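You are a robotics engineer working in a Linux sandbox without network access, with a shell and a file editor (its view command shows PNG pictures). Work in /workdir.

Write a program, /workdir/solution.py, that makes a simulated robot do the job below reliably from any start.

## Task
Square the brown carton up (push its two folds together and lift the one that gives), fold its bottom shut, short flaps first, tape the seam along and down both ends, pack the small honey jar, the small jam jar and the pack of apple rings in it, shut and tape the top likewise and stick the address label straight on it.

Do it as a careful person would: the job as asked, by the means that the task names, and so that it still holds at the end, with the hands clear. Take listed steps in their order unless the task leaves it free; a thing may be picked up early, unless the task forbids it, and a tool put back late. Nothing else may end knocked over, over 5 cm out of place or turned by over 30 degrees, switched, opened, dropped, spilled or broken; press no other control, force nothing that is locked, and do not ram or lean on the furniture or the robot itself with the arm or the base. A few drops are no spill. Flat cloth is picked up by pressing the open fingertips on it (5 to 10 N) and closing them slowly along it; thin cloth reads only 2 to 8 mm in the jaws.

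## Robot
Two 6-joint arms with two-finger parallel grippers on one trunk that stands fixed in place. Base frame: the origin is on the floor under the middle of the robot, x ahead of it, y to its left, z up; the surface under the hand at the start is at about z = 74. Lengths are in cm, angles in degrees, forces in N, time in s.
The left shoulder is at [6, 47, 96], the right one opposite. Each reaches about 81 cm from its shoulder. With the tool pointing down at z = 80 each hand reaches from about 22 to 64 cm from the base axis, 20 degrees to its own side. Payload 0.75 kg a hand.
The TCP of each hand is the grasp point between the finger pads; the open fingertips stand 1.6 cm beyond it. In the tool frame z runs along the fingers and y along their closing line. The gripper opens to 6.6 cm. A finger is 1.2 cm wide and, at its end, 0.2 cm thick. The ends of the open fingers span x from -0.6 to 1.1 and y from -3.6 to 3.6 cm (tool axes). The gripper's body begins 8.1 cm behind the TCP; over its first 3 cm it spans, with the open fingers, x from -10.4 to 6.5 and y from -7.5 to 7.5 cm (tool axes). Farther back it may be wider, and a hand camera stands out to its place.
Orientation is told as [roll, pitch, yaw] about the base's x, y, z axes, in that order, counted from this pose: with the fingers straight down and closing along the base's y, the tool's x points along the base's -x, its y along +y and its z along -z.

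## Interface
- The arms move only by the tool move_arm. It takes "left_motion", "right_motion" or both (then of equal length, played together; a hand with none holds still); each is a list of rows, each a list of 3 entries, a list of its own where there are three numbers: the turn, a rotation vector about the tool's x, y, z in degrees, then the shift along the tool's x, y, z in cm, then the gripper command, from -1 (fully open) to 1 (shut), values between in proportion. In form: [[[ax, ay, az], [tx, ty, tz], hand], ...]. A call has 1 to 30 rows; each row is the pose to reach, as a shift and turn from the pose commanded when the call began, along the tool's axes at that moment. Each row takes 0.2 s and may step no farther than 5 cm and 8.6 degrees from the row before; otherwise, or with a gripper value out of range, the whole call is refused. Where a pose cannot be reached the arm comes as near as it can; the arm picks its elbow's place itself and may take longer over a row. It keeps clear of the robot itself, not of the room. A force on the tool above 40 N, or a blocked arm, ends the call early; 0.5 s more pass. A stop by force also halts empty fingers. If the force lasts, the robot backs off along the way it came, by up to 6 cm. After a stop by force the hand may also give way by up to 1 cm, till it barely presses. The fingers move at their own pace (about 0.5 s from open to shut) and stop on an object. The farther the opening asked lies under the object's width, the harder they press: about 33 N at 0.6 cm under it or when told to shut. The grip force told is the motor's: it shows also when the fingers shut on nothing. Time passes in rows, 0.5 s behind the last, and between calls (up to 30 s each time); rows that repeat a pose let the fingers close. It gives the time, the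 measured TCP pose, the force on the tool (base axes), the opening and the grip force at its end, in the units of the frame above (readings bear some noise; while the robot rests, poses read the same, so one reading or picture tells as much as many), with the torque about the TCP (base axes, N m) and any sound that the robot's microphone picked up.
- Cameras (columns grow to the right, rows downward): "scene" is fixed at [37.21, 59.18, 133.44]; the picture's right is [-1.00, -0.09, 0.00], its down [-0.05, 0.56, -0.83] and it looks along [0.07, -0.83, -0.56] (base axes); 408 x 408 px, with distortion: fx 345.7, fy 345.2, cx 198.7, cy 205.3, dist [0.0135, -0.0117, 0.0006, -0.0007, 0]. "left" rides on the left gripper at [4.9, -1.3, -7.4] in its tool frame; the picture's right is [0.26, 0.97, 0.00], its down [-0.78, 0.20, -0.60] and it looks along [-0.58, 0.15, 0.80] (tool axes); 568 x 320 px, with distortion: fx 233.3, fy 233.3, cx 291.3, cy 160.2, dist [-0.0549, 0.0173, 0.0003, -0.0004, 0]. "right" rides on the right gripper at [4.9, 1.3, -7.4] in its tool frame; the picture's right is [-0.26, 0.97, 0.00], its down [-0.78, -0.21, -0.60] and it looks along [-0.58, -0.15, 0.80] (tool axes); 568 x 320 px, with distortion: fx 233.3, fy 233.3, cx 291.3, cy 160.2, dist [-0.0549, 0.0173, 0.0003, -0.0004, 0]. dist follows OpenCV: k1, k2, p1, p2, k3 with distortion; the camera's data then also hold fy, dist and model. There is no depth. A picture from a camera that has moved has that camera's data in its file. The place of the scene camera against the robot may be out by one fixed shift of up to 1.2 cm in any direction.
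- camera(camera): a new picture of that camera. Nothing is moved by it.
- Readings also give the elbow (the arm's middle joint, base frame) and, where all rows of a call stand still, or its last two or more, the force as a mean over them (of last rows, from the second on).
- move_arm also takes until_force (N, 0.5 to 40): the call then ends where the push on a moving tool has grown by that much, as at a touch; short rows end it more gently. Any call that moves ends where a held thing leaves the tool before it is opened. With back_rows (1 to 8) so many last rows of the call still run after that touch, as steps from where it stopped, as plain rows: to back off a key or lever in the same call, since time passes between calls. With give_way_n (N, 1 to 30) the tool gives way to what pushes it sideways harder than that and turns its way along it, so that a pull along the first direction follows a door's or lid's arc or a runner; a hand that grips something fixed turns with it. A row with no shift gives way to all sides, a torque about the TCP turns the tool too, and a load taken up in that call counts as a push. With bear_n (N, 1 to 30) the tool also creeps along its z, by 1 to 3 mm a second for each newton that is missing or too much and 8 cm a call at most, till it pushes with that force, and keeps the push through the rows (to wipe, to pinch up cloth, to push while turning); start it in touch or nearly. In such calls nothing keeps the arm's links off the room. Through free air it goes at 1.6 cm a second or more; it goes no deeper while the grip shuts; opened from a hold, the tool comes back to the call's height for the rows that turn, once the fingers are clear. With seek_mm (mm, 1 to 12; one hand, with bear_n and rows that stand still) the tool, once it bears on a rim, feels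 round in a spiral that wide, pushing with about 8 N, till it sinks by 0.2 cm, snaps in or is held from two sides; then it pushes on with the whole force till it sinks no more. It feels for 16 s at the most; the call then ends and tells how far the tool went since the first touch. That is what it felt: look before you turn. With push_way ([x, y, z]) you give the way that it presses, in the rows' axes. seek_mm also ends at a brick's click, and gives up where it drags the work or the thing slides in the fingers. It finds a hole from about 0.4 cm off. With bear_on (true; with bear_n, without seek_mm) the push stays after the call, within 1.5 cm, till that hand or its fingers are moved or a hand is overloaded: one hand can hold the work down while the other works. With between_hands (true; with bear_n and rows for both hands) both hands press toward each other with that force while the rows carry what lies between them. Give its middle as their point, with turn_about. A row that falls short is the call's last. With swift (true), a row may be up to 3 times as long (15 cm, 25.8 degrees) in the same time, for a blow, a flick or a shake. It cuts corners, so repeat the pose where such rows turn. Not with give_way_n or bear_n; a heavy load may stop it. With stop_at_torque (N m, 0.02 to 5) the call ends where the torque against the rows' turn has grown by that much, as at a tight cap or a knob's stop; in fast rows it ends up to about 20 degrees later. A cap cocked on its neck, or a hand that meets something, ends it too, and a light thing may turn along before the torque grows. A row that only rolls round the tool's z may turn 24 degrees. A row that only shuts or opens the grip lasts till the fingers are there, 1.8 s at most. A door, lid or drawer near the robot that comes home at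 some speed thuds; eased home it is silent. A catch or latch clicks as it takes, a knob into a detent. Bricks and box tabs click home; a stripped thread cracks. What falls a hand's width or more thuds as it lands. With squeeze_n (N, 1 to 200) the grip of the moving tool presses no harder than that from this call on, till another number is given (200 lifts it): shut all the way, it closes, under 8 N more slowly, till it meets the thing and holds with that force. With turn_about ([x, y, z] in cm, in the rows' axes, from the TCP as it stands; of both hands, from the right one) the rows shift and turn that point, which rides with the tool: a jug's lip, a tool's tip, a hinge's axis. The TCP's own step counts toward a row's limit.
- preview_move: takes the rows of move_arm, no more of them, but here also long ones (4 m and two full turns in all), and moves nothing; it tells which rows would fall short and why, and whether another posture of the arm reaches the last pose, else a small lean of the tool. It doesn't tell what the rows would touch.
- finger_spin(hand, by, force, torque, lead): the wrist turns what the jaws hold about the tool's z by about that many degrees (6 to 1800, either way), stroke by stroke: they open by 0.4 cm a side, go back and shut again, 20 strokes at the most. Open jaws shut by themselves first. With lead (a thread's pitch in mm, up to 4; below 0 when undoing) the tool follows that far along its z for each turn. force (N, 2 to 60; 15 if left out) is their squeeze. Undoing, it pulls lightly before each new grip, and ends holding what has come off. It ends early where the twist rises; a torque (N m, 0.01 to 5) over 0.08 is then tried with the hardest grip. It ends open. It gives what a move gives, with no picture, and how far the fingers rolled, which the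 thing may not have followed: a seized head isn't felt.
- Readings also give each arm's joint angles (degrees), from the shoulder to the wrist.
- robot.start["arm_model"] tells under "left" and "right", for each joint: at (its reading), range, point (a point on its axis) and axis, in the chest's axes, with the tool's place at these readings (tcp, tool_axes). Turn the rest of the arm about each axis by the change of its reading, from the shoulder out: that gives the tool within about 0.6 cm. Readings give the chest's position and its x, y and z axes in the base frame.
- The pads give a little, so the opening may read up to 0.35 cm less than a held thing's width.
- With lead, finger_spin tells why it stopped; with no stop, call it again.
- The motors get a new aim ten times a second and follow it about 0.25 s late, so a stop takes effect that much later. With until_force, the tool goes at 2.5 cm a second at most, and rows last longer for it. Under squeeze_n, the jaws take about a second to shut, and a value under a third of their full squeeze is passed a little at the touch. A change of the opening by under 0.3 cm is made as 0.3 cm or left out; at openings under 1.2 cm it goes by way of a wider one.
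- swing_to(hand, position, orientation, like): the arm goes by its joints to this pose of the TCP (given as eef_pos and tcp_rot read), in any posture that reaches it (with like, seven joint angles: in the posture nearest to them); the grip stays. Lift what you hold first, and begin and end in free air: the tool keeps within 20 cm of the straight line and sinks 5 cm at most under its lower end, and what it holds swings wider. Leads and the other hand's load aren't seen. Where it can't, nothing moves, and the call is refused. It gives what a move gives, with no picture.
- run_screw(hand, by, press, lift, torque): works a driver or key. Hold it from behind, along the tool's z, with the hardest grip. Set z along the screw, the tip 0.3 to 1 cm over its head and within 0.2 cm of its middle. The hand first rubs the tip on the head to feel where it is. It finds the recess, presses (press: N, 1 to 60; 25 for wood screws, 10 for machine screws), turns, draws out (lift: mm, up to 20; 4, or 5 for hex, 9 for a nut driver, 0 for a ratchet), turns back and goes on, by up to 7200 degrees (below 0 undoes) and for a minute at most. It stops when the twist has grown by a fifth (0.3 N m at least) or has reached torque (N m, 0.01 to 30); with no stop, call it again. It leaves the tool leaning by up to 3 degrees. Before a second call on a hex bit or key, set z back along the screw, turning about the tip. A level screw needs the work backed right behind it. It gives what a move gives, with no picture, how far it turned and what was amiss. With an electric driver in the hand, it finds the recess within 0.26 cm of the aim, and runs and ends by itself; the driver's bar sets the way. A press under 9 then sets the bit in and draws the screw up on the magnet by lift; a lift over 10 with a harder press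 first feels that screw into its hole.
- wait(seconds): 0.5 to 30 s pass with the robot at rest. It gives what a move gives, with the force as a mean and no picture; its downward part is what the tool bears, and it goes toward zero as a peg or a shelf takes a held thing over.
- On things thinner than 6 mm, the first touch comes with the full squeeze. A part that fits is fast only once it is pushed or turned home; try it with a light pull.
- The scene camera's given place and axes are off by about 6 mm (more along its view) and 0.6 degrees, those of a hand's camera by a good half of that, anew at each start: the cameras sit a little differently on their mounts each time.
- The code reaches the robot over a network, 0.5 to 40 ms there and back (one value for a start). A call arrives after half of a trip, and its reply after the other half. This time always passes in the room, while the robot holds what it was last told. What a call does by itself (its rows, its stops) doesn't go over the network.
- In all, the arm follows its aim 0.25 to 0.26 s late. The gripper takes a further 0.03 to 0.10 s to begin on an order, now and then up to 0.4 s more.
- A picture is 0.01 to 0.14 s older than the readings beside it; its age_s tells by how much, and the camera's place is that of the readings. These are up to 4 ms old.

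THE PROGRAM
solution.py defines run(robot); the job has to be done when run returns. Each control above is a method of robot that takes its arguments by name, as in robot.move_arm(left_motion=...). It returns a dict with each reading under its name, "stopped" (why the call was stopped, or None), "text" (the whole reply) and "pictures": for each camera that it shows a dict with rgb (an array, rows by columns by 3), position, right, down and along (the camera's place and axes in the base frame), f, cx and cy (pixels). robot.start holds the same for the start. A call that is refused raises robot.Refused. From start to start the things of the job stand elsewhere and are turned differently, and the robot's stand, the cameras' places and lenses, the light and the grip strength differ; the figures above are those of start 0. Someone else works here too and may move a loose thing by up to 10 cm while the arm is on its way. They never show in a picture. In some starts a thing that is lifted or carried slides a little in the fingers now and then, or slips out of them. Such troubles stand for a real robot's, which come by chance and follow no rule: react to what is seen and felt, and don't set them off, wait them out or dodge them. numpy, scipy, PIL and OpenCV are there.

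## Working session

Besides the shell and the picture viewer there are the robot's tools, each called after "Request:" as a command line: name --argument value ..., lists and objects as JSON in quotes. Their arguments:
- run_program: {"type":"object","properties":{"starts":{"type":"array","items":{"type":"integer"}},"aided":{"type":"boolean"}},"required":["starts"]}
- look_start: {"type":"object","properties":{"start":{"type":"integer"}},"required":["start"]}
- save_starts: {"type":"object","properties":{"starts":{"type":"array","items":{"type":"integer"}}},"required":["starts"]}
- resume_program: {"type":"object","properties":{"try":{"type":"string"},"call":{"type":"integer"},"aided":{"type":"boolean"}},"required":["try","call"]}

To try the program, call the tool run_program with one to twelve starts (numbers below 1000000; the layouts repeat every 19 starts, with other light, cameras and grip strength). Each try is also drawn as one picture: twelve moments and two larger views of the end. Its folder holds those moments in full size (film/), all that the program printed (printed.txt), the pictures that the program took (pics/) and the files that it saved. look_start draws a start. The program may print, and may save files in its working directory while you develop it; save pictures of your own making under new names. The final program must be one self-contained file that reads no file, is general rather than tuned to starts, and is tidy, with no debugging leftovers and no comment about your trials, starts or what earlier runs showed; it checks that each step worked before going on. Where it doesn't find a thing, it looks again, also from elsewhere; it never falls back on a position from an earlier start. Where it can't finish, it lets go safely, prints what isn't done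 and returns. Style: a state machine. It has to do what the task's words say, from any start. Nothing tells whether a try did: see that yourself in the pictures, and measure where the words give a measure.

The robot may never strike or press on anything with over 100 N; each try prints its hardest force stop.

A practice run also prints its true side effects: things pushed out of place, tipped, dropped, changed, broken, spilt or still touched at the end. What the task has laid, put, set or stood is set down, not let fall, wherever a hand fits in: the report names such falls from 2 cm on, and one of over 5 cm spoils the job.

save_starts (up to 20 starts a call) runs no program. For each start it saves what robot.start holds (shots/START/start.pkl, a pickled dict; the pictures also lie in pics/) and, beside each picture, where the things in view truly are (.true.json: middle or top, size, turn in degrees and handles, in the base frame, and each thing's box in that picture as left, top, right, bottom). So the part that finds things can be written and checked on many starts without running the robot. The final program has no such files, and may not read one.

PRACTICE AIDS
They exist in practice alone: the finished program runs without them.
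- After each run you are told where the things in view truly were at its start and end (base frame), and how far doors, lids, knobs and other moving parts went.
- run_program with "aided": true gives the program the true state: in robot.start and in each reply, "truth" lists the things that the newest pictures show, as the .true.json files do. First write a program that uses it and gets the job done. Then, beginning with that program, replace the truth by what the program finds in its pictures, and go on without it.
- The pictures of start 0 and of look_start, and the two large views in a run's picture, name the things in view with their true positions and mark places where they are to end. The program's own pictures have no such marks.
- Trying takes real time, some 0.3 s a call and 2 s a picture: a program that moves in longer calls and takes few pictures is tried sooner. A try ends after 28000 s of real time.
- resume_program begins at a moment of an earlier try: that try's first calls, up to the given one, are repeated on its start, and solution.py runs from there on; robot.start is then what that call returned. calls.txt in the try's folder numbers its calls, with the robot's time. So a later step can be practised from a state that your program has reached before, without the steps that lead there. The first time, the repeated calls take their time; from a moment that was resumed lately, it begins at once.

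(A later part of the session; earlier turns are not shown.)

Request:
run_program --starts '[413,415,311,309,310,429,423,426,416,401,404,407]' --aided true

```text
start 413: the program ran to its end; ended at 1449 s after 1001 calls; force stops 1, the hardest at 40 N; side effects: none; picture: runs/088_start413/film.png
truly, at the start (base frame, cm): brown carton middle [51.5, -11.0, 74.2], turned -116.0 degrees; small honey jar middle [43.7, 7.9, 78.2], turned -118.0 degrees; brown carton inside top [47.7, -9.1, 81.3], turned -116.0 degrees; small jam jar middle [37.3, 11.4, 78.2], turned -118.0 degrees; pack of apple rings middle [30.8, 14.9, 78.3], turned -118.0 degrees; address label middle [54.2, 8.3, 81.5], turned -81.0 degrees; farm goods board middle [37.3, 11.4, 74.4], turned -118.0 degrees; label feeder middle [57.7, 8.9, 77.7], turned -81.0 degrees; brown carton left bottom flap middle [45.7, -4.7, 74.8], turned to 0.0 degrees (shut 90.0, open 0.0); brown carton back bottom flap middle [37.8, -19.8, 75.1], turned to 0.0 degrees (shut 90.0, open 0.0); brown carton right bottom flap middle [36.9, -22.7, 74.4], turned to -0.0 degrees (shut 90.0, open 0.0); brown carton front bottom flap middle [44.0, -7.3, 74.2], turned to 0.0 degrees (shut 90.0, open 0.0); brown carton back wall middle [45.4, -23.5, 75.1], turned to 178.0 degrees (shut 90.0, open 0.0); brown carton right wall middle [44.0, -26.2, 74.4], turned to 2.0 degrees (shut 90.0, open 0.0); brown carton left wall middle [52.8, -8.2, 74.8], turned to 2.0 degrees (shut 90.0, open 0.0); brown carton back top flap middle [52.9, -27.2, 75.1], turned to 0.0 degrees (shut 90.0, open 0.0)
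truly, at the end (base frame, cm): brown carton middle [45.3, -13.3, 79.0], turned -49.0 degrees; address label middle [54.2, 8.3, 81.5], turned -81.0 degrees; farm goods board middle [37.3, 11.4, 74.4], turned -119.0 degrees; label feeder middle [57.7, 8.9, 77.7], turned -81.0 degrees; brown carton left top flap middle [35.6, -13.0, 83.4], turned to 90.0 degrees (shut 90.0, open 0.0); brown carton left wall middle [33.2, -10.4, 79.0], turned to 89.7 degrees (shut 90.0, open 0.0); brown carton front top flap middle [42.6, -15.7, 83.8], turned to 90.3 degrees (shut 90.0, open 0.0); brown carton right top flap middle [44.2, -23.1, 83.4], turned to 90.0 degrees (shut 90.0, open 0.0); brown carton back top flap middle [37.2, -20.4, 83.8], turned to 90.2 degrees (shut 90.0, open 0.0); red tape gun middle [45.5, -45.8, 76.9], turned 18.0 degrees; brown carton right wall middle [46.5, -25.8, 79.0], turned to 89.7 degrees (shut 90.0, open 0.0)
truly, parts that move: brown carton left bottom flap turns from 90 (shut) to 0 (open) degrees: 0 at the start, -0.1 to 103.3 on the way, 89.7 at the end; brown carton back bottom flap turns from 90 (shut) to 0 (open) degrees: 0 at the start, -1.5 to 90.3 on the way, 90 at the end; brown carton right bottom flap turns from 90 (shut) to 0 (open) degrees: -0 at the start, -0 to 102.9 on the way, 89.7 at the end; brown carton front bottom flap turns from 90 (shut) to 0 (open) degrees: 0 at the start, -0.7 to 90.4 on the way, 90 at the end; brown carton back wall turns from 90 (shut) to 0 (open) degrees: 178 at the start, 45 to 178 on the way, 90.3 at the end; brown carton right wall turns from 90 (shut) to 0 (open) degrees: 2 at the start, 2 to 135 on the way, 89.7 at the end; brown carton left wall turns from 90 (shut) to 0 (open) degrees: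 2 at the start, 2 to 135 on the way, 89.7 at the end; brown carton back top flap turns from 90 (shut) to 0 (open) degrees: 0 at the start, -0.1 to 90.4 on the way, 90.2 at the end

start 415: the program ran to its end; ended at 1295 s after 920 calls; force stops 2, the hardest at 42 N; side effects: none; picture: runs/088_start415/film.png
truly, at the start (base frame, cm): brown carton middle [45.5, -17.1, 74.2], turned -91.0 degrees; small honey jar middle [36.3, 13.1, 78.2], turned -11.0 degrees; brown carton inside top [41.3, -17.1, 81.3], turned -91.0 degrees; small jam jar middle [34.9, 5.9, 78.2], turned -11.0 degrees; pack of apple rings middle [33.4, -1.3, 78.3], turned -11.0 degrees; address label middle [49.5, 7.3, 81.5], turned -78.0 degrees; brown carton left bottom flap middle [37.6, -14.0, 74.8], turned to 0.0 degrees (shut 90.0, open 0.0); farm goods board middle [34.9, 5.9, 74.4], turned -11.0 degrees; brown carton front bottom flap middle [37.2, -17.0, 74.2], turned to 0.0 degrees (shut 90.0, open 0.0); brown carton left wall middle [45.6, -14.1, 74.8], turned to 2.0 degrees (shut 90.0, open 0.0); label feeder middle [52.9, 8.0, 77.7], turned -78.0 degrees; brown carton back bottom flap middle [37.0, -31.0, 75.1], turned to 0.0 degrees (shut 90.0, open 0.0); brown carton back wall middle [45.3, -31.1, 75.1], turned to 178.0 degrees (shut 90.0, open 0.0); brown carton left top flap middle [53.6, -14.2, 74.8], turned to 0.0 degrees (shut 90.0, open 0.0); brown carton front top flap middle [53.9, -17.3, 74.2], turned to 0.0 degrees (shut 90.0, open 0.0); brown carton back top flap middle [53.7, -31.2, 75.1], turned to 0.0 degrees (shut 90.0, open 0.0)
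truly, at the end (base frame, cm): brown carton middle [42.8, -15.0, 79.0], turned -46.0 degrees; address label middle [49.5, 7.3, 81.5], turned -78.0 degrees; brown carton right top flap middle [42.3, -24.8, 83.4], turned to 90.0 degrees (shut 90.0, open 0.0); brown carton back top flap middle [35.1, -22.6, 83.8], turned to 90.2 degrees (shut 90.0, open 0.0); brown carton right wall middle [44.8, -27.4, 79.0], turned to 89.5 degrees (shut 90.0, open 0.0); brown carton front top flap middle [40.3, -17.5, 83.8], turned to 90.3 degrees (shut 90.0, open 0.0); red tape gun middle [44.2, -53.3, 76.9], turned 15.0 degrees; brown carton back wall middle [32.6, -25.1, 79.0], turned to 90.5 degrees (shut 90.0, open 0.0); brown carton left top flap middle [33.1, -15.3, 83.4], turned to 90.0 degrees (shut 90.0, open 0.0); brown carton left wall middle [30.6, -12.7, 79.0], turned to 89.5 degrees (shut 90.0, open 0.0)
truly, parts that move: brown carton left bottom flap turns from 90 (shut) to 0 (open) degrees: 0 at the start, 0 to 101.5 on the way, 89.7 at the end; brown carton front bottom flap turns from 90 (shut) to 0 (open) degrees: 0 at the start, 0 to 90.3 on the way, 90 at the end; brown carton left wall turns from 90 (shut) to 0 (open) degrees: 2 at the start, 2 to 135 on the way, 89.5 at the end; brown carton back bottom flap turns from 90 (shut) to 0 (open) degrees: 0 at the start, -1.5 to 90.3 on the way, 90.2 at the end; brown carton back wall turns from 90 (shut) to 0 (open) degrees: 178 at the start, 45 to 178 on the way, 90.5 at the end; brown carton left top flap turns from 90 (shut) to 0 (open) degrees: 0 at the start, -3.1 to 104 on the way, 90 at the end; brown carton front top flap turns from 90 (shut) to 0 (open) degrees: 0 at the start, -0.4 to 90.4 on the way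, 90.3 at the end; brown carton back top flap turns from 90 (shut) to 0 (open) degrees: 0 at the start, -0.5 to 90.4 on the way, 90.2 at the end

start 311: the program ran to its end; ended at 1295 s after 903 calls; force stops 0; side effects: none; picture: runs/088_start311/film.png
truly, at the start (base frame, cm): brown carton middle [50.6, -15.6, 74.2], turned -70.0 degrees; small honey jar middle [45.4, 9.5, 78.2], turned -89.0 degrees; brown carton inside top [46.7, -17.1, 81.3], turned -70.0 degrees; small jam jar middle [38.1, 9.4, 78.2], turned -89.0 degrees; pack of apple rings middle [30.7, 9.3, 78.3], turned -89.0 degrees; address label middle [57.6, 8.6, 81.5], turned -89.0 degrees; farm goods board middle [38.1, 9.4, 74.4], turned -89.0 degrees; brown carton left bottom flap middle [42.1, -15.6, 74.8], turned to 0.0 degrees (shut 90.0, open 0.0); brown carton front bottom flap middle [42.8, -18.5, 74.2], turned to 0.0 degrees (shut 90.0, open 0.0); label feeder middle [61.1, 8.6, 77.7], turned -89.0 degrees; brown carton back bottom flap middle [47.6, -31.6, 75.1], turned to 0.0 degrees (shut 90.0, open 0.0); brown carton left wall middle [49.6, -12.8, 74.8], turned to 2.0 degrees (shut 90.0, open 0.0); brown carton back wall middle [55.5, -28.7, 75.1], turned to 178.0 degrees (shut 90.0, open 0.0); brown carton left top flap middle [57.1, -10.0, 74.8], turned to 0.0 degrees (shut 90.0, open 0.0); brown carton front top flap middle [58.5, -12.7, 74.2], turned to 0.0 degrees (shut 90.0, open 0.0); brown carton back top flap middle [63.3, -25.8, 75.1], turned to 0.0 degrees (shut 90.0, open 0.0)
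truly, at the end (base frame, cm): brown carton middle [44.5, -13.3, 79.0], turned -50.0 degrees; address label middle [57.6, 8.6, 81.5], turned -89.0 degrees; farm goods board middle [38.1, 9.2, 74.4], turned -88.0 degrees; label feeder middle [61.1, 8.6, 77.7], turned -89.0 degrees; brown carton left top flap middle [34.8, -12.9, 83.4], turned to 90.0 degrees (shut 90.0, open 0.0); brown carton front top flap middle [41.8, -15.6, 83.8], turned to 90.3 degrees (shut 90.0, open 0.0); brown carton left wall middle [32.4, -10.2, 79.0], turned to 89.6 degrees (shut 90.0, open 0.0); brown carton back top flap middle [36.3, -20.3, 83.8], turned to 90.2 degrees (shut 90.0, open 0.0); brown carton right top flap middle [43.3, -23.0, 83.4], turned to 90.0 degrees (shut 90.0, open 0.0); brown carton right wall middle [45.6, -25.7, 79.0], turned to 89.6 degrees (shut 90.0, open 0.0); red tape gun middle [43.2, -55.2, 76.9], turned 9.0 degrees
truly, parts that move: brown carton left bottom flap turns from 90 (shut) to 0 (open) degrees: 0 at the start, -0.1 to 101.6 on the way, 89.7 at the end; brown carton front bottom flap turns from 90 (shut) to 0 (open) degrees: 0 at the start, 0 to 90.3 on the way, 90 at the end; brown carton back bottom flap turns from 90 (shut) to 0 (open) degrees: 0 at the start, -1.5 to 90.4 on the way, 90 at the end; brown carton left wall turns from 90 (shut) to 0 (open) degrees: 2 at the start, 2 to 135 on the way, 89.6 at the end; brown carton back wall turns from 90 (shut) to 0 (open) degrees: 178 at the start, 45 to 178 on the way, 90.4 at the end; brown carton left top flap turns from 90 (shut) to 0 (open) degrees: 0 at the start, -1.2 to 101.6 on the way, 90 at the end; brown carton front top flap turns from 90 (shut) to 0 (open) degrees: 0 at the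 start, -0.8 to 90.4 on the way, 90.3 at the end; brown carton back top flap turns from 90 (shut) to 0 (open) degrees: 0 at the start, -0.2 to 90.4 on the way, 90.2 at the end

start 309: the program ran to its end; ended at 1624 s after 1221 calls; force stops 1, the hardest at 45 N; side effects: parcel jam was dropped, not set down; picture: runs/088_start309/film.png
truly, at the start (base frame, cm): small honey jar middle [51.8, 6.0, 78.2], turned -119.0 degrees; brown carton inside top [49.7, -19.4, 81.3], turned -92.0 degrees; small jam jar middle [45.4, 9.5, 78.2], turned -119.0 degrees; pack of apple rings middle [39.0, 13.1, 78.3], turned -119.0 degrees; address label middle [63.1, 9.8, 81.5], turned -111.0 degrees; farm goods board middle [45.4, 9.5, 74.4], turned -119.0 degrees; brown carton left bottom flap middle [46.0, -16.3, 74.8], turned to 0.0 degrees (shut 90.0, open 0.0); brown carton front bottom flap middle [45.5, -19.3, 74.2], turned to 0.0 degrees (shut 90.0, open 0.0); brown carton back bottom flap middle [45.1, -33.3, 75.1], turned to 0.0 degrees (shut 90.0, open 0.0); brown carton left wall middle [53.9, -16.5, 74.8], turned to 2.0 degrees (shut 90.0, open 0.0); brown carton right bottom flap middle [45.4, -36.3, 74.4], turned to -0.0 degrees (shut 90.0, open 0.0); brown carton back wall middle [53.5, -33.5, 75.1], turned to 178.0 degrees (shut 90.0, open 0.0); brown carton right wall middle [53.4, -36.6, 74.4], turned to 2.0 degrees (shut 90.0, open 0.0); brown carton left top flap middle [61.9, -16.8, 74.8], turned to 0.0 degrees (shut 90.0, open 0.0); brown carton front top flap middle [62.2, -19.8, 74.2], turned to 0.0 degrees (shut 90.0, open 0.0); brown carton back top flap middle [61.9, -33.8, 75.1], turned to 0.0 degrees (shut 90.0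, open 0.0)
truly, at the end (base frame, cm): brown carton middle [45.0, -12.2, 79.0], turned -50.0 degrees; small honey jar middle [39.7, -11.1, 78.1], turned -32.0 degrees; brown carton inside top [39.5, -16.8, 74.8], turned -50.0 degrees; small jam jar middle [40.7, 7.4, 77.3], turned -32.0 degrees; pack of apple rings middle [40.4, 16.1, 78.3], turned -102.0 degrees; address label middle [63.1, 9.8, 81.5], turned -111.0 degrees; brown carton left top flap middle [33.0, -9.1, 87.0], turned to 0.0 degrees (shut 90.0, open 0.0); farm goods board middle [45.5, 9.5, 74.4], turned -119.0 degrees; brown carton front top flap middle [45.0, -12.2, 87.4], turned to -0.2 degrees (shut 90.0, open 0.0); brown carton left wall middle [33.0, -9.1, 79.0], turned to 89.7 degrees (shut 90.0, open 0.0); brown carton right top flap middle [46.1, -24.6, 87.0], turned to -0.0 degrees (shut 90.0, open 0.0); label feeder middle [66.4, 8.6, 77.7], turned -111.0 degrees; brown carton back top flap middle [34.1, -21.5, 87.4], turned to 0.1 degrees (shut 90.0, open 0.0); brown carton left bottom flap middle [35.3, -11.8, 74.6], turned to 89.8 degrees (shut 90.0, open 0.0); brown carton front bottom flap middle [42.3, -14.5, 74.2], turned to 90.2 degrees (shut 90.0, open 0.0); brown carton right wall middle [46.1, -24.6, 79.0], turned to 89.7 degrees (shut 90.0, open 0.0)
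truly, parts that move: brown carton left bottom flap turns from 90 (shut) to 0 (open) degrees: 0 at the start, 0 to 98.8 on the way, 89.8 at the end; brown carton front bottom flap turns from 90 (shut) to 0 (open) degrees: 0 at the start, -0.3 to 90.4 on the way, 90.2 at the end; brown carton back bottom flap turns from 90 (shut) to 0 (open) degrees: 0 at the start, -1.4 to 90.3 on the way, 90.2 at the end; brown carton left wall turns from 90 (shut) to 0 (open) degrees: 2 at the start, 2 to 135 on the way, 89.7 at the end; brown carton right bottom flap turns from 90 (shut) to 0 (open) degrees: -0 at the start, -0.1 to 103 on the way, 89.8 at the end; brown carton back wall turns from 90 (shut) to 0 (open) degrees: 178 at the start, 45 to 178 on the way, 90.3 at the end; brown carton right wall turns from 90 (shut) to 0 (open) degrees: 2 at the start, 2 to 135 on the way, 89.7 at the end; brown carton left top flap turns from 90 (shut) to 0 (open) degrees: 0 at the start, 0 to 0 on the way, 0 at the end

start 310: the program ran to its end; ended at 1187 s after 843 calls; force stops 0; side effects: none; picture: runs/088_start310/film.png
truly, at the start (base frame, cm): brown carton middle [45.3, -9.0, 74.2], turned -98.0 degrees; small honey jar middle [30.5, 23.9, 78.2], turned 7.0 degrees; brown carton inside top [41.1, -8.5, 81.3], turned -98.0 degrees; small jam jar middle [31.4, 16.7, 78.2], turned 7.0 degrees; pack of apple rings middle [32.3, 9.4, 78.3], turned 7.0 degrees; address label middle [57.7, 14.6, 81.5], turned -74.0 degrees; brown carton back bottom flap middle [35.1, -21.8, 75.1], turned to 0.0 degrees (shut 90.0, open 0.0); brown carton back wall middle [43.4, -22.9, 75.1], turned to 178.0 degrees (shut 90.0, open 0.0); brown carton front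 bottom flap middle [37.0, -7.9, 74.2], turned to 0.0 degrees (shut 90.0, open 0.0); brown carton left bottom flap middle [37.8, -5.0, 74.8], turned to 0.0 degrees (shut 90.0, open 0.0); brown carton left wall middle [45.7, -6.0, 74.8], turned to 2.0 degrees (shut 90.0, open 0.0); brown carton back top flap middle [51.7, -24.0, 75.1], turned to 0.0 degrees (shut 90.0, open 0.0); brown carton front top flap middle [53.6, -10.2, 74.2], turned to 0.0 degrees (shut 90.0, open 0.0); brown carton left top flap middle [53.6, -7.1, 74.8], turned to 0.0 degrees (shut 90.0, open 0.0); farm goods board middle [31.4, 16.7, 74.4], turned 7.0 degrees; label feeder middle [61.0, 15.5, 77.7], turned -74.0 degrees
truly, at the end (base frame, cm): brown carton middle [46.2, -12.6, 79.0], turned -50.0 degrees; address label middle [57.7, 14.6, 81.5], turned -74.0 degrees; brown carton right top flap middle [45.0, -22.4, 83.4], turned to 90.0 degrees (shut 90.0, open 0.0); red tape gun middle [43.5, -43.6, 76.9], turned 8.0 degrees; brown carton back top flap middle [38.0, -19.7, 83.8], turned to 90.2 degrees (shut 90.0, open 0.0); brown carton right wall middle [47.3, -25.1, 79.0], turned to 89.5 degrees (shut 90.0, open 0.0); brown carton back wall middle [35.3, -22.0, 79.0], turned to 90.5 degrees (shut 90.0, open 0.0); brown carton front top flap middle [43.5, -14.9, 83.8], turned to 90.3 degrees (shut 90.0, open 0.0); brown carton left top flap middle [36.5, -12.2, 83.4], turned to 90.0 degrees (shut 90.0, open 0.0); brown carton left wall middle [34.2, -9.5, 79.0], turned to 89.5 degrees (shut 90.0, open 0.0)
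truly, parts that move: brown carton back bottom flap turns from 90 (shut) to 0 (open) degrees: 0 at the start, -1.5 to 90.4 on the way, 90.1 at the end; brown carton back wall turns from 90 (shut) to 0 (open) degrees: 178 at the start, 45 to 178 on the way, 90.5 at the end; brown carton front bottom flap turns from 90 (shut) to 0 (open) degrees: 0 at the start, -0.2 to 90.4 on the way, 90.1 at the end; brown carton left bottom flap turns from 90 (shut) to 0 (open) degrees: 0 at the start, -0.1 to 106.6 on the way, 89.8 at the end; brown carton left wall turns from 90 (shut) to 0 (open) degrees: 2 at the start, 2 to 135 on the way, 89.5 at the end; brown carton back top flap turns from 90 (shut) to 0 (open) degrees: 0 at the start, 0 to 90.4 on the way, 90.2 at the end; brown carton front top flap turns from 90 (shut) to 0 (open) degrees: 0 at the start, -0.9 to 90.4 on the way, 90.3 at the end; brown carton left top flap turns from 90 (shut) to 0 (open) degrees: 0 at the start, -1.2 to 101.8 on the way, 90 at the end

start 429: the program ran to its end; ended at 1249 s after 850 calls; force stops 1, the hardest at 42 N; side effects: none; picture: runs/088_start429/film.png
truly, at the start (base frame, cm): small honey jar middle [44.8, 21.6, 78.2], turned -119.0 degrees; brown carton inside top [46.0, -0.1, 81.3], turned -99.0 degrees; small jam jar middle [38.4, 25.1, 78.2], turned -119.0 degrees; pack of apple rings middle [31.9, 28.6, 78.3], turned -119.0 degrees; address label middle [57.1, 20.6, 81.5], turned -75.0 degrees; brown carton back bottom flap middle [39.8, -13.3, 75.1], turned to 0.0 degrees (shut 90.0, open 0.0); brown carton right bottom flap middle [39.7, -16.3, 74.4], turned to -0.0 degrees (shut 90.0, open 0.0); brown carton front bottom flap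 middle [41.9, 0.6, 74.2], turned to 0.0 degrees (shut 90.0, open 0.0); brown carton left bottom flap middle [42.7, 3.5, 74.8], turned to 0.0 degrees (shut 90.0, open 0.0); brown carton back wall middle [48.1, -14.5, 75.1], turned to 178.0 degrees (shut 90.0, open 0.0); brown carton right wall middle [47.7, -17.5, 74.4], turned to 2.0 degrees (shut 90.0, open 0.0); farm goods board middle [38.4, 25.1, 74.4], turned -119.0 degrees; brown carton left wall middle [50.6, 2.3, 74.8], turned to 2.0 degrees (shut 90.0, open 0.0); brown carton back top flap middle [56.4, -15.8, 75.1], turned to 0.0 degrees (shut 90.0, open 0.0); brown carton right top flap middle [55.6, -18.7, 74.4], turned to -0.0 degrees (shut 90.0, open 0.0); brown carton front top flap middle [58.5, -1.9, 74.2], turned to 0.0 degrees (shut 90.0, open 0.0)
truly, at the end (base frame, cm): brown carton middle [44.8, -12.0, 79.0], turned -50.0 degrees; address label middle [57.1, 20.6, 81.5], turned -75.0 degrees; farm goods board middle [38.4, 25.1, 74.4], turned -119.0 degrees; brown carton right top flap middle [43.7, -21.7, 83.4], turned to 90.0 degrees (shut 90.0, open 0.0); label feeder middle [60.5, 21.5, 77.7], turned -75.0 degrees; brown carton left top flap middle [35.1, -11.6, 83.4], turned to 90.0 degrees (shut 90.0, open 0.0); red tape gun middle [46.7, -35.0, 76.9], turned 18.0 degrees; brown carton front top flap middle [42.1, -14.3, 83.8], turned to 90.3 degrees (shut 90.0, open 0.0); brown carton left wall middle [32.8, -8.9, 79.0], turned to 89.5 degrees (shut 90.0, open 0.0); brown carton right wall middle [46.0, -24.4, 79.0], turned to 89.5 degrees (shut 90.0, open 0.0); brown carton back top flap middle [36.7, -19.0, 83.8], turned to 90.3 degrees (shut 90.0, open 0.0); brown carton back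 wall middle [34.0, -21.4, 79.0], turned to 90.5 degrees (shut 90.0, open 0.0)
truly, parts that move: brown carton back bottom flap turns from 90 (shut) to 0 (open) degrees: 0 at the start, -1.5 to 90.3 on the way, 90 at the end; brown carton right bottom flap turns from 90 (shut) to 0 (open) degrees: -0 at the start, -0.1 to 102.6 on the way, 89.7 at the end; brown carton front bottom flap turns from 90 (shut) to 0 (open) degrees: 0 at the start, 0 to 90.4 on the way, 90 at the end; brown carton left bottom flap turns from 90 (shut) to 0 (open) degrees: 0 at the start, -0.1 to 103.6 on the way, 89.7 at the end; brown carton back wall turns from 90 (shut) to 0 (open) degrees: 178 at the start, 45 to 178 on the way, 90.5 at the end; brown carton right wall turns from 90 (shut) to 0 (open) degrees: 2 at the start, 2 to 135 on the way, 89.5 at the end; brown carton left wall turns from 90 (shut) to 0 (open) degrees: 2 at the start, 2 to 135 on the way, 89.5 at the end; brown carton back top flap turns from 90 (shut) to 0 (open) degrees: 0 at the start, -0.6 to 90.4 on the way, 90.3 at the end

start 423: the program ran to its end; ended at 589 s after 370 calls; force stops 1, the hardest at 50 N; side effects: none; picture: runs/088_start423/film.png
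truly, at the start (base frame, cm): small honey jar middle [51.8, 5.9, 78.2], turned -119.0 degrees; brown carton inside top [49.6, -19.5, 81.3], turned -92.0 degrees; small jam jar middle [45.5, 9.5, 78.2], turned -119.0 degrees; pack of apple rings middle [39.0, 13.1, 78.3], turned -119.0 degrees; address label middle [63.1, 9.8, 81.5], turned -111.0 degrees; brown carton left bottom flap middle [45.9, -16.3, 74.8], turned to 0.0 degrees (shut 90.0, open 0.0); brown carton front bottom flap middle [45.5, -19.3, 74.2], turned to 0.0 degrees (shut 90.0, open 0.0); farm goods board middle [45.5, 9.5, 74.4], turned -119.0 degrees; brown carton left wall middle [53.9, -16.6, 74.8], turned to 2.0 degrees (shut 90.0, open 0.0); brown carton back bottom flap middle [45.1, -33.3, 75.1], turned to 0.0 degrees (shut 90.0, open 0.0); brown carton right bottom flap middle [45.4, -36.4, 74.4], turned to -0.0 degrees (shut 90.0, open 0.0); brown carton back wall middle [53.5, -33.6, 75.1], turned to 178.0 degrees (shut 90.0, open 0.0); brown carton left top flap middle [61.9, -16.8, 74.8], turned to 0.0 degrees (shut 90.0, open 0.0); brown carton front top flap middle [62.2, -19.8, 74.2], turned to 0.0 degrees (shut 90.0, open 0.0); brown carton right wall middle [53.4, -36.6, 74.4], turned to 2.0 degrees (shut 90.0, open 0.0); label feeder middle [66.4, 8.5, 77.7], turned -111.0 degrees
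truly, at the end (base frame, cm): brown carton middle [53.9, -19.6, 74.2], turned -92.0 degrees; small honey jar middle [51.8, 5.9, 78.2], turned -119.0 degrees; brown carton inside top [49.6, -19.5, 81.3], turned -92.0 degrees; small jam jar middle [45.5, 9.5, 78.2], turned -119.0 degrees; pack of apple rings middle [39.0, 13.1, 78.3], turned -119.0 degrees; address label middle [63.1, 9.8, 81.5], turned -111.0 degrees; farm goods board middle [45.5, 9.5, 74.4], turned -119.0 degrees; label feeder middle [66.4, 8.5, 77.7], turned -111.0 degrees; brown carton left bottom flap middle [45.9, -16.3, 74.8], turned to 0.0 degrees (shut 90.0, open 0.0); brown carton left wall middle [53.9, -16.6, 74.8], turned to 2.0 degrees (shut 90.0, open 0.0)
truly, parts that move: brown carton left bottom flap turns from 90 (shut) to 0 (open) degrees: 0 at the start, 0 to 0 on the way, 0 at the end; brown carton front bottom flap turns from 90 (shut) to 0 (open) degrees: 0 at the start, 0 to 0 on the way, 0 at the end; brown carton left wall turns from 90 (shut) to 0 (open) degrees: 2 at the start, 2 to 2 on the way, 2 at the end; brown carton back bottom flap turns from 90 (shut) to 0 (open) degrees: 0 at the start, 0 to 0 on the way, 0 at the end; brown carton right bottom flap turns from 90 (shut) to 0 (open) degrees: -0 at the start, -0 to -0 on the way, -0 at the end; brown carton back wall turns from 90 (shut) to 0 (open) degrees: 178 at the start, 178 to 178 on the way, 178 at the end; brown carton left top flap turns from 90 (shut) to 0 (open) degrees: 0 at the start, 0 to 0 on the way, 0 at the end; brown carton front top flap turns from 90 (shut) to 0 (open) degrees: 0 at the start, 0 to 0 on the way, 0 at the end
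0 OK
1 OK
2 OK
3 OK

start 426: the program ran to its end; ended at 541 s after 344 calls; force stops 0; side effects: none; picture: runs/088_start426/film.png
truly, at the start (base frame, cm): brown carton middle [49.6, -10.2, 74.2], turned -86.0 degrees; small honey jar middle [50.3, 12.1, 78.2], turned -80.0 degrees; brown carton inside top [45.4, -10.5, 81.3], turned -86.0 degrees; small jam jar middle [43.1, 10.9, 78.2], turned -80.0 degrees; pack of apple rings middle [35.8, 9.7, 78.3], turned -80.0 degrees; address label middle [62.7, 11.4, 81.5], turned -83.0 degrees; farm goods board middle [43.1, 10.9, 74.4], turned -80.0 degrees; brown carton back bottom flap middle [42.2, -24.7, 75.1], turned to 0.0 degrees (shut 90.0, open 0.0); brown carton front bottom flap middle [41.2, -10.8, 74.2], turned to 0.0 degrees (shut 90.0, open 0.0); brown carton left bottom flap middle [41.4, -7.7, 74.8], turned to 0.0 degrees (shut 90.0, open 0.0); brown carton back wall middle [50.5, -24.2, 75.1], turned to 178.0 degrees (shut 90.0, open 0.0); brown carton left wall middle [49.4, -7.2, 74.8], turned to 2.0 degrees (shut 90.0, open 0.0); brown carton left top flap middle [57.4, -6.7, 74.8], turned to 0.0 degrees (shut 90.0, open 0.0); label feeder middle [66.2, 11.9, 77.7], turned -83.0 degrees; brown carton back top flap middle [58.9, -23.6, 75.1], turned to 0.0 degrees (shut 90.0, open 0.0); brown carton front top flap middle [58.0, -9.7, 74.2], turned to 0.0 degrees (shut 90.0, open 0.0)
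truly, at the end (base frame, cm): brown carton middle [49.6, -10.2, 74.2], turned -86.0 degrees; small honey jar middle [50.3, 12.1, 78.2], turned -80.0 degrees; brown carton inside top [45.4, -10.5, 81.3], turned -86.0 degrees; small jam jar middle [43.1, 10.9, 78.2], turned -80.0 degrees; pack of apple rings middle [35.8, 9.7, 78.3], turned -80.0 degrees; address label middle [62.7, 11.4, 81.5], turned -83.0 degrees; brown carton right bottom flap middle [42.7, -27.7, 74.4], turned to -0.0 degrees (shut 90.0, open 0.0); brown carton back bottom flap middle [42.2, -24.7, 75.1], turned to 0.0 degrees (shut 90.0, open 0.0); brown carton right wall middle [50.7, -27.2, 74.4], turned to 2.0 degrees (shut 90.0, open 0.0); brown carton back wall middle [50.5, -24.2, 75.1], turned to 178.0 degrees (shut 90.0, open 0.0); farm goods board middle [43.1, 10.9, 74.4], turned -80.0 degrees; red tape gun middle [66.0, -47.1, 82.7], turned -20.0 degrees; brown carton right top flap middle [58.7, -26.6, 74.4], turned to -0.0 degrees (shut 90.0, open 0.0); brown carton back top flap middle [58.9, -23.6, 75.1], turned to 0.0 degrees (shut 90.0, open 0.0); brown carton front bottom flap middle [41.2, -10.8, 74.2], turned to 0.0 degrees (shut 90.0, open 0.0); brown carton left bottom flap middle [41.4, -7.7, 74.8], turned to 0.0 degrees (shut 90.0, open 0.0)
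truly, parts that move: brown carton back bottom flap turns from 90 (shut) to 0 (open) degrees: 0 at the start, 0 to 0 on the way, 0 at the end; brown carton front bottom flap turns from 90 (shut) to 0 (open) degrees: 0 at the start, 0 to 0 on the way, 0 at the end; brown carton left bottom flap turns from 90 (shut) to 0 (open) degrees: 0 at the start, 0 to 0 on the way, 0 at the end; brown carton back wall turns from 90 (shut) to 0 (open) degrees: 178 at the start, 178 to 178 on the way, 178 at the end; brown carton left wall turns from 90 (shut) to 0 (open) degrees: 2 at the start, 2 to 2 on the way, 2 at the end; brown carton left top flap turns from 90 (shut) to 0 (open) degrees: 0 at the start, 0 to 0 on the way, 0 at the end; brown carton back top flap turns from 90 (shut) to 0 (open) degrees: 0 at the start, 0 to 0 on the way, 0 at the end; brown carton front top flap turns from 90 (shut) to 0 (open) degrees: 0 at the start, 0 to 0 on the way, 0 at the end
0 FAIL

start 416: the program ran to its end; ended at 722 s after 428 calls; force stops 0; side effects: none; picture: runs/088_start416/film.png
truly, at the start (base frame, cm): brown carton middle [49.9, -20.9, 74.2], turned -85.0 degrees; small honey jar middle [44.7, 1.9, 78.2], turned -175.0 degrees; brown carton inside top [45.7, -21.2, 81.3], turned -85.0 degrees; small jam jar middle [44.0, 9.2, 78.2], turned -175.0 degrees; pack of apple rings middle [43.3, 16.6, 78.3], turned -175.0 degrees; address label middle [60.8, 9.0, 81.5], turned -95.0 degrees; brown carton front bottom flap middle [41.5, -21.6, 74.2], turned to 0.0 degrees (shut 90.0, open 0.0); brown carton left bottom flap middle [41.7, -18.6, 74.8], turned to 0.0 degrees (shut 90.0, open 0.0); brown carton back bottom flap middle [42.8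, -35.6, 75.1], turned to 0.0 degrees (shut 90.0, open 0.0); farm goods board middle [44.0, 9.2, 74.4], turned -175.0 degrees; brown carton left wall middle [49.6, -17.9, 74.8], turned to 2.0 degrees (shut 90.0, open 0.0); brown carton right bottom flap middle [43.5, -38.5, 74.4], turned to -0.0 degrees (shut 90.0, open 0.0); brown carton back wall middle [51.2, -34.8, 75.1], turned to 178.0 degrees (shut 90.0, open 0.0); brown carton left top flap middle [57.6, -17.1, 74.8], turned to 0.0 degrees (shut 90.0, open 0.0); brown carton front top flap middle [58.2, -20.1, 74.2], turned to 0.0 degrees (shut 90.0, open 0.0); brown carton back top flap middle [59.5, -34.0, 75.1], turned to 0.0 degrees (shut 90.0, open 0.0)
truly, at the end (base frame, cm): brown carton middle [41.8, -12.6, 74.2], turned -95.0 degrees; small honey jar middle [44.7, 2.3, 78.2], turned -174.0 degrees; brown carton inside top [37.6, -12.2, 81.3], turned -95.0 degrees; small jam jar middle [43.9, 9.5, 78.2], turned -174.0 degrees; pack of apple rings middle [43.1, 16.9, 78.3], turned -174.0 degrees; address label middle [60.8, 9.0, 81.5], turned -95.0 degrees; farm goods board middle [43.8, 9.6, 74.4], turned -174.0 degrees; label feeder middle [64.3, 8.7, 77.7], turned -95.0 degrees; brown carton left wall middle [42.0, -9.6, 74.8], turned to 2.0 degrees (shut 90.0, open 0.0); brown carton left bottom flap middle [34.1, -8.8, 74.8], turned to 0.0 degrees (shut 90.0, open 0.0); brown carton left top flap middle [50.0, -10.3, 74.8], turned to 0.0 degrees (shut 90.0, open 0.0); brown carton front bottom flap middle [33.4, -11.8, 74.2], turned to 0.3 degrees (shut 90.0, open 0.0); brown carton front top flap middle [50.1, -13.4, 74.2], turned to 0.3 degrees (shut 90.0, open 0.0)
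truly, parts that move: brown carton front bottom flap turns from 90 (shut) to 0 (open) degrees: 0 at the start, 0 to 0.3 on the way, 0.3 at the end; brown carton left bottom flap turns from 90 (shut) to 0 (open) degrees: 0 at the start, 0 to 0 on the way, 0 at the end; brown carton back bottom flap turns from 90 (shut) to 0 (open) degrees: 0 at the start, 0 to 0 on the way, 0 at the end; brown carton left wall turns from 90 (shut) to 0 (open) degrees: 2 at the start, 2 to 2 on the way, 2 at the end; brown carton right bottom flap turns from 90 (shut) to 0 (open) degrees: -0 at the start, -0 to 0.2 on the way, 0.2 at the end; brown carton back wall turns from 90 (shut) to 0 (open) degrees: 178 at the start, 178 to 178 on the way, 178 at the end; brown carton left top flap turns from 90 (shut) to 0 (open) degrees: 0 at the start, 0 to 0 on the way, 0 at the end; brown carton front top flap turns from 90 (shut) to 0 (open) degrees: 0 at the start, 0 to 0.4 on the way, 0.3 at the end
0 OK
1 OK
2 OK
3 OK

start 401: the program ran to its end; ended at 823 s after 502 calls; force stops 0; side effects: none; picture: runs/088_start401/film.png
truly, at the start (base frame, cm): small honey jar middle [46.8, 2.5, 78.2], turned -99.0 degrees; brown carton inside top [46.1, -19.0, 81.3], turned -117.0 degrees; small jam jar middle [39.6, 3.6, 78.2], turned -99.0 degrees; pack of apple rings middle [32.3, 4.8, 78.3], turned -99.0 degrees; address label middle [56.6, -0.8, 81.5], turned -88.0 degrees; brown carton back wall middle [43.4, -33.4, 75.1], turned to 178.0 degrees (shut 90.0, open 0.0); brown carton right wall middle [42.0, -36.1, 74.4], turned to 2.0 degrees (shut 90.0, open 0.0); brown carton back top flap middle [50.8, -37.2, 75.1], turned to 0.0 degrees (shut 90.0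, open 0.0); brown carton back bottom flap middle [35.9, -29.5, 75.1], turned to 0.0 degrees (shut 90.0, open 0.0); farm goods board middle [39.6, 3.6, 74.4], turned -99.0 degrees; brown carton left wall middle [51.2, -18.3, 74.8], turned to 2.0 degrees (shut 90.0, open 0.0); brown carton front top flap middle [57.2, -24.8, 74.2], turned to 0.0 degrees (shut 90.0, open 0.0); brown carton front bottom flap middle [42.3, -17.1, 74.2], turned to 0.0 degrees (shut 90.0, open 0.0); brown carton left top flap middle [58.3, -22.0, 74.8], turned to 0.0 degrees (shut 90.0, open 0.0); brown carton left bottom flap middle [44.1, -14.6, 74.8], turned to 0.0 degrees (shut 90.0, open 0.0); red tape gun middle [44.8, -60.4, 76.9], turned 21.0 degrees
truly, at the end (base frame, cm): brown carton middle [49.8, -21.0, 74.2], turned -117.0 degrees; small honey jar middle [46.8, 2.5, 78.2], turned -99.0 degrees; brown carton inside top [46.1, -19.0, 81.3], turned -117.0 degrees; small jam jar middle [39.6, 3.6, 78.2], turned -99.0 degrees; pack of apple rings middle [32.3, 4.8, 78.3], turned -99.0 degrees; address label middle [56.6, -0.8, 81.5], turned -88.0 degrees; farm goods board middle [39.6, 3.6, 74.4], turned -99.0 degrees; label feeder middle [60.1, -0.6, 77.7], turned -88.0 degrees; brown carton left bottom flap middle [44.1, -14.6, 74.8], turned to 0.0 degrees (shut 90.0, open 0.0); brown carton front bottom flap middle [42.3, -17.1, 74.2], turned to 0.0 degrees (shut 90.0, open 0.0); brown carton back top flap middle [50.8, -37.2, 75.1], turned to 0.0 degrees (shut 90.0, open 0.0)
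truly, parts that move: brown carton back wall turns from 90 (shut) to 0 (open) degrees: 178 at the start, 178 to 178 on the way, 178 at the end; brown carton right wall turns from 90 (shut) to 0 (open) degrees: 2 at the start, 2 to 2 on the way, 2 at the end; brown carton back top flap turns from 90 (shut) to 0 (open) degrees: 0 at the start, 0 to 0 on the way, 0 at the end; brown carton back bottom flap turns from 90 (shut) to 0 (open) degrees: 0 at the start, 0 to 0 on the way, 0 at the end; brown carton left wall turns from 90 (shut) to 0 (open) degrees: 2 at the start, 2 to 2 on the way, 2 at the end; brown carton front top flap turns from 90 (shut) to 0 (open) degrees: 0 at the start, 0 to 0 on the way, 0 at the end; brown carton front bottom flap turns from 90 (shut) to 0 (open) degrees: 0 at the start, 0 to 0 on the way, 0 at the end; brown carton left top flap turns from 90 (shut) to 0 (open) degrees: 0 at the start, 0 to 0 on the way, 0 at the end
0 OK
1 OK
2 OK
3 FAIL

start 404: the program ran to its end; ended at 492 s after 314 calls; force stops 1, the hardest at 51 N; side effects: none; picture: runs/088_start404/film.png
truly, at the start (base frame, cm): small honey jar middle [51.8, 5.9, 78.2], turned -119.0 degrees; brown carton inside top [49.6, -19.5, 81.3], turned -92.0 degrees; small jam jar middle [45.5, 9.5, 78.2], turned -119.0 degrees; pack of apple rings middle [39.0, 13.1, 78.3], turned -119.0 degrees; address label middle [63.1, 9.8, 81.5], turned -111.0 degrees; farm goods board middle [45.5, 9.5, 74.4], turned -119.0 degrees; brown carton left bottom flap middle [45.9, -16.3, 74.8], turned to 0.0 degrees (shut 90.0, open 0.0); brown carton front bottom flap middle [45.5, -19.3, 74.2], turned to 0.0 degrees (shut 90.0, open 0.0); brown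 carton left wall middle [53.9, -16.6, 74.8], turned to 2.0 degrees (shut 90.0, open 0.0); brown carton back bottom flap middle [45.1, -33.3, 75.1], turned to 0.0 degrees (shut 90.0, open 0.0); brown carton right bottom flap middle [45.4, -36.4, 74.4], turned to -0.0 degrees (shut 90.0, open 0.0); label feeder middle [66.4, 8.5, 77.7], turned -111.0 degrees; brown carton back wall middle [53.5, -33.6, 75.1], turned to 178.0 degrees (shut 90.0, open 0.0); brown carton left top flap middle [61.9, -16.8, 74.8], turned to 0.0 degrees (shut 90.0, open 0.0); brown carton right wall middle [53.4, -36.6, 74.4], turned to 2.0 degrees (shut 90.0, open 0.0); brown carton front top flap middle [62.2, -19.8, 74.2], turned to 0.0 degrees (shut 90.0, open 0.0)
truly, at the end (base frame, cm): brown carton middle [52.6, -25.6, 74.5], turned -104.0 degrees; small honey jar middle [51.8, 5.9, 78.2], turned -119.0 degrees; brown carton inside top [48.4, -24.9, 81.7], turned -104.0 degrees; small jam jar middle [45.5, 9.5, 78.2], turned -119.0 degrees; pack of apple rings middle [39.0, 13.1, 78.3], turned -119.0 degrees; address label middle [63.1, 9.8, 81.5], turned -111.0 degrees; farm goods board middle [45.5, 9.5, 74.4], turned -119.0 degrees; label feeder middle [66.4, 8.5, 77.7], turned -111.0 degrees; brown carton back wall middle [49.2, -39.2, 74.9], turned to 178.0 degrees (shut 90.0, open 0.0); brown carton back bottom flap middle [41.1, -37.3, 74.9], turned to -0.4 degrees (shut 90.0, open 0.0); brown carton right wall middle [48.5, -42.2, 74.2], turned to 2.0 degrees (shut 90.0, open 0.0); brown carton right bottom flap middle [40.8, -40.2, 74.2], turned to 0.3 degrees (shut 90.0, open 0.0); brown carton back top flap middle [57.4, -41.2, 74.9], turned to 0.5 degrees (shut 90.0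, open 0.0); brown carton right top flap middle [56.3, -44.0, 74.2], turned to -0.0 degrees (shut 90.0, open 0.0); red tape gun middle [61.3, -53.0, 77.6], turned 4.0 degrees; brown carton front bottom flap middle [44.4, -23.6, 74.5], turned to 0.1 degrees (shut 90.0, open 0.0)
truly, parts that move: brown carton left bottom flap turns from 90 (shut) to 0 (open) degrees: 0 at the start, 0 to 0 on the way, 0 at the end; brown carton front bottom flap turns from 90 (shut) to 0 (open) degrees: 0 at the start, 0 to 0.1 on the way, 0.1 at the end; brown carton left wall turns from 90 (shut) to 0 (open) degrees: 2 at the start, 2 to 2 on the way, 2 at the end; brown carton back bottom flap turns from 90 (shut) to 0 (open) degrees: 0 at the start, -0.4 to 0 on the way, -0.4 at the end; brown carton right bottom flap turns from 90 (shut) to 0 (open) degrees: -0 at the start, -0 to 0.3 on the way, 0.3 at the end; brown carton back wall turns from 90 (shut) to 0 (open) degrees: 178 at the start, 178 to 178 on the way, 178 at the end; brown carton left top flap turns from 90 (shut) to 0 (open) degrees: 0 at the start, -0.2 to 0 on the way, -0.2 at the end; brown carton right wall turns from 90 (shut) to 0 (open) degrees: 2 at the start, 2 to 2 on the way, 2 at the end
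0 OK
1 OK
2 OK
3 OK

start 407: the program ran to its end; ended at 1385 s after 799 calls; force stops 0; side effects: none; picture: runs/088_start407/film.png
truly, at the start (base frame, cm): brown carton middle [49.6, -10.2, 74.2], turned -86.0 degrees; small honey jar middle [50.3, 12.1, 78.2], turned -80.0 degrees; brown carton inside top [45.4, -10.5, 81.3], turned -86.0 degrees; small jam jar middle [43.1, 10.9, 78.2], turned -80.0 degrees; pack of apple rings middle [35.8, 9.6, 78.3], turned -80.0 degrees; address label middle [62.7, 11.4, 81.5], turned -83.0 degrees; brown carton left bottom flap middle [41.4, -7.7, 74.8], turned to 0.0 degrees (shut 90.0, open 0.0); brown carton front bottom flap middle [41.2, -10.8, 74.2], turned to 0.0 degrees (shut 90.0, open 0.0); brown carton back bottom flap middle [42.2, -24.7, 75.1], turned to 0.0 degrees (shut 90.0, open 0.0); brown carton left wall middle [49.4, -7.2, 74.8], turned to 2.0 degrees (shut 90.0, open 0.0); brown carton back wall middle [50.5, -24.2, 75.1], turned to 178.0 degrees (shut 90.0, open 0.0)
truly, at the end (base frame, cm): brown carton middle [49.7, -10.0, 74.2], turned -88.0 degrees; small honey jar middle [50.3, 12.1, 78.2], turned -80.0 degrees; brown carton inside top [45.5, -10.2, 81.4], turned -88.0 degrees; small jam jar middle [43.1, 10.9, 78.2], turned -80.0 degrees; pack of apple rings middle [35.8, 9.6, 78.3], turned -80.0 degrees; address label middle [62.7, 11.4, 81.5], turned -83.0 degrees; brown carton right bottom flap middle [42.4, -27.3, 74.4], turned to -0.3 degrees (shut 90.0, open 0.0); brown carton back bottom flap middle [41.8, -24.3, 75.0], turned to 0.7 degrees (shut 90.0, open 0.0); brown carton right wall middle [50.3, -27.0, 74.4], turned to 2.0 degrees (shut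 90.0, open 0.0); brown carton back wall middle [50.2, -24.0, 75.1], turned to 178.0 degrees (shut 90.0, open 0.0); red tape gun middle [62.8, -43.3, 76.9], turned 8.0 degrees; brown carton right top flap middle [58.3, -26.7, 74.4], turned to 0.2 degrees (shut 90.0, open 0.0); brown carton back top flap middle [58.6, -23.7, 75.0], turned to 0.2 degrees (shut 90.0, open 0.0); brown carton front bottom flap middle [41.3, -10.4, 74.2], turned to 0.2 degrees (shut 90.0, open 0.0); farm goods board middle [43.1, 10.9, 74.4], turned -80.0 degrees; label feeder middle [66.2, 11.8, 77.7], turned -83.0 degrees
truly, parts that move: brown carton left bottom flap turns from 90 (shut) to 0 (open) degrees: 0 at the start, 0 to 0.2 on the way, 0.2 at the end; brown carton front bottom flap turns from 90 (shut) to 0 (open) degrees: 0 at the start, 0 to 0.3 on the way, 0.2 at the end; brown carton back bottom flap turns from 90 (shut) to 0 (open) degrees: 0 at the start, -0.6 to 0.7 on the way, 0.7 at the end; brown carton left wall turns from 90 (shut) to 0 (open) degrees: 2 at the start, 2 to 2 on the way, 2 at the end; brown carton back wall turns from 90 (shut) to 0 (open) degrees: 178 at the start, 178 to 178 on the way, 178 at the end; brown carton back top flap turns from 90 (shut) to 0 (open) degrees: 0 at the start, 0 to 0.2 on the way, 0.2 at the end; brown carton front top flap turns from 90 (shut) to 0 (open) degrees: 0 at the start, 0 to 0.3 on the way, 0.1 at the end; brown carton left top flap turns from 90 (shut) to 0 (open) degrees: 0 at the start, 0 to 0.3 on the way, 0.3 at the end
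0 OK
1 OK
2 OK
3 OK
```

```bash
cd /workdir && cp dev/final_087.py solution.py
for s in 423 426 416 401 404 407; do echo "== $s"; grep -E "DROP|found|RESULT|>>|drag_gun>|topple_gun>|!!|trouble" runs/088_start$s/full.txt | cut -c1-150 | awk '!seen[$0]++' | head -34; done
```

```text
== 423
DROP (55 -52 97)
RESULT 0 OK (50.1 -53.8 76.9) yaw 2 tilt 0
drop trouble the tape gun had to be looked for anew
DROP (40 -41 119)
RESULT 1 OK (60.8 -53.5 76.9) yaw 3 tilt 0
  !! 167  row 4 (right hand):  at 50 N
drop trouble stopped in row 4 (right hand): the force on the tool passed its limit at 50 N (the readings are from after the stop); the commanded pose 
DROP (63 -55 95)
   found 0 (51.2 -60.6 -23.4 74.0) true (50.8 -60.6 76.9) yaw -24 tilt 0 home (50.5 -53.9 2.6)
  !! 227 fetch_gun:2050 row 6 (right hand): the held thing left the tool; the commanded pose is now the measured one
>> fetch_gun: stopped in row 6 (right hand): the held thing left the tool; the commanded pose is now the measured one
   found 0 (51.0 -60.6 -23.2 74.1) true (50.7 -60.5 76.9) yaw -23 tilt 0 home (50.5 -53.9 2.6)
   found 0 (50.7 -54.0 3.0 74.0) true (50.3 -54.1 76.9) yaw 2 tilt 0 home (50.5 -53.9 2.6)
RESULT 2 OK (50.3 -54.1 76.9) yaw 2 tilt 0
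DROP (58 -42 96)
RESULT 3 OK (50.3 -54.1 76.9) yaw 2 tilt 0
== 426
DROP (60 -42 96)
  !! 124  heard: thud
>> fetch_gun: the fallen tape gun is not found
RESULT 0 FAIL (66.5 -46.7 82.7) yaw -20 tilt 90
== 416
DROP (62 -49 100)
RESULT 0 OK (48.5 -51.9 76.9) yaw 7 tilt 0
drop trouble the tape gun had to be looked for anew
DROP (33 -41 119)
RESULT 1 OK (56.3 -52.5 76.9) yaw 8 tilt 0
DROP (61 -31 98)
   found 1 (63.3 -32.8 -65.3 73.9) true (63.2 -32.5 76.7) yaw -65 tilt 176 home (48.7 -51.9 7.8)
   found 0 (48.5 -52.1 8.4 74.0) true (48.2 -52.1 76.9) yaw 8 tilt 0 home (48.7 -51.9 7.8)
RESULT 2 OK (48.2 -52.1 76.9) yaw 8 tilt 0
DROP (65 -48 101)
   found 1 (53.1 -39.6 32.1 74.1) true (52.7 -39.5 76.7) yaw 31 tilt 176 home (48.7 -51.9 7.8)
   found 0 (48.5 -52.2 7.9 74.0) true (48.2 -52.2 76.9) yaw 7 tilt 0 home (48.7 -51.9 7.8)
RESULT 3 OK (48.2 -52.2 76.9) yaw 7 tilt 0
== 401
DROP (63 -46 101)
   found 0 (72.9 -73.9 55.2 73.7) true (72.6 -74.1 76.9) yaw 55 tilt 0 home (44.8 -60.6 21.5)
183 7m drag_gun>fetch_gun
   found 0 (61.0 -59.3 33.0 73.8) true (60.6 -59.6 76.9) yaw 33 tilt 0 home (44.8 -60.6 21.5)
   found 0 (45.6 -61.4 17.7 73.9) true (45.2 -61.4 76.9) yaw 17 tilt 0 home (44.8 -60.6 21.5)
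RESULT 0 OK (45.2 -61.4 76.9) yaw 17 tilt 0
DROP (68 -52 99)
RESULT 1 OK (45.2 -61.4 76.9) yaw 17 tilt 0
drop trouble the tape gun had to be looked for anew
DROP (47 -41 119)
RESULT 2 OK (52.8 -57.5 76.9) yaw 23 tilt 0
DROP (65 -67 95)
   found 2 (55.2 -70.0 44.9 73.5) true (55.1 -70.4 78.9) yaw 43 tilt 90 home (44.8 -60.6 21.5)
>> topple_gun: there is no room to tip the tape gun over
396 15m topple_gun>recover
   found 2 (55.4 -70.1 45.3 73.2) true (55.1 -70.4 78.9) yaw 43 tilt 90 home (44.8 -60.6 21.5)
446 18m topple_gun>recover
   found 2 (55.2 -70.0 44.9 73.4) true (55.1 -70.4 78.9) yaw 43 tilt 90 home (44.8 -60.6 21.5)
495 20m topple_gun>recover
RESULT 3 FAIL (55.1 -70.4 78.9) yaw 43 tilt 90
== 404
DROP (60 -44 99)
RESULT 0 OK (50.1 -54.0 76.9) yaw 2 tilt 0
drop trouble the tape gun had to be looked for anew
DROP (47 -41 112)
RESULT 1 OK (61.3 -53.6 76.9) yaw 2 tilt 0
  !! 170  row 5 (right hand):  at 51 N
drop trouble stopped in row 5 (right hand): the force on the tool passed its limit at 51 N (the readings are from after the stop); the commanded pose 
DROP (64 -55 95)
   found 1 (56.3 -36.8 66.2 74.4) true (56.1 -36.9 77.6) yaw 67 tilt 173 home (50.4 -54.0 2.7)
   found 0 (50.0 -54.3 3.2 74.2) true (49.7 -54.4 77.1) yaw 2 tilt 3 home (50.4 -54.0 2.7)
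RESULT 2 OK (49.7 -54.4 77.1) yaw 2 tilt 3
DROP (61 -52 97)
RESULT 3 OK (49.7 -54.4 77.1) yaw 2 tilt 3
== 407
DROP (56 -43 96)
   found 2 (55.3 -37.9 -43.6 74.4) true (55.3 -37.5 79.2) yaw -42 tilt 90 home (52.8 -45.1 1.0)
183 7m topple_gun>assess
   found 0 (47.2 -44.3 -64.2 74.2) true (47.0 -44.0 76.9) yaw -65 tilt 0 home (52.8 -45.1 1.0)
   found 0 (53.2 -45.3 1.4 74.1) true (53.0 -45.2 76.9) yaw 1 tilt 0 home (52.8 -45.1 1.0)
RESULT 0 OK (53.0 -45.2 76.9) yaw 1 tilt 0
DROP (61 -49 99)
   found 2 (55.3 -35.6 -36.9 73.7) true (55.1 -35.5 79.2) yaw -34 tilt 90 home (52.8 -45.1 1.0)
367 15m topple_gun>assess
   found 0 (48.8 -43.1 -59.3 74.1) true (48.6 -42.8 76.9) yaw -60 tilt 0 home (52.8 -45.1 1.0)
   found 0 (53.0 -45.3 1.5 74.2) true (52.7 -45.3 76.9) yaw 1 tilt 0 home (52.8 -45.1 1.0)
RESULT 1 OK (52.7 -45.3 76.9) yaw 1 tilt 0
  !! 495 swing_to refused it found no way there; nothing moved
DROP (63 -56 97)
   found 2 (52.6 -63.6 44.5 73.7) true (52.5 -63.7 78.9) yaw 43 tilt 90 home (52.8 -45.1 1.0)
564 24m topple_gun>assess
   found 0 (60.3 -74.0 22.3 74.2) true (60.2 -74.0 76.9) yaw 22 tilt 0 home (52.8 -45.1 1.0)
617 26m drag_gun>fetch_gun
   found 0 (59.4 -64.3 53.6 74.2) true (59.4 -64.5 76.9) yaw 53 tilt 0 home (52.8 -45.1 1.0)
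666 27m drag_gun>fetch_gun
   found 0 (55.6 -60.3 54.3 74.2) true (55.5 -60.4 76.9) yaw 53 tilt 0 home (52.8 -45.1 1.0)
   found 0 (53.0 -45.4 1.3 74.1) true (52.8 -45.2 76.9) yaw 1 tilt 0 home (52.8 -45.1 1.0)
RESULT 2 OK (52.8 -45.2 76.9) yaw 1 tilt 0
DROP (62 -57 100)
RESULT 3 OK (52.8 -45.2 76.9) yaw 1 tilt 0
```

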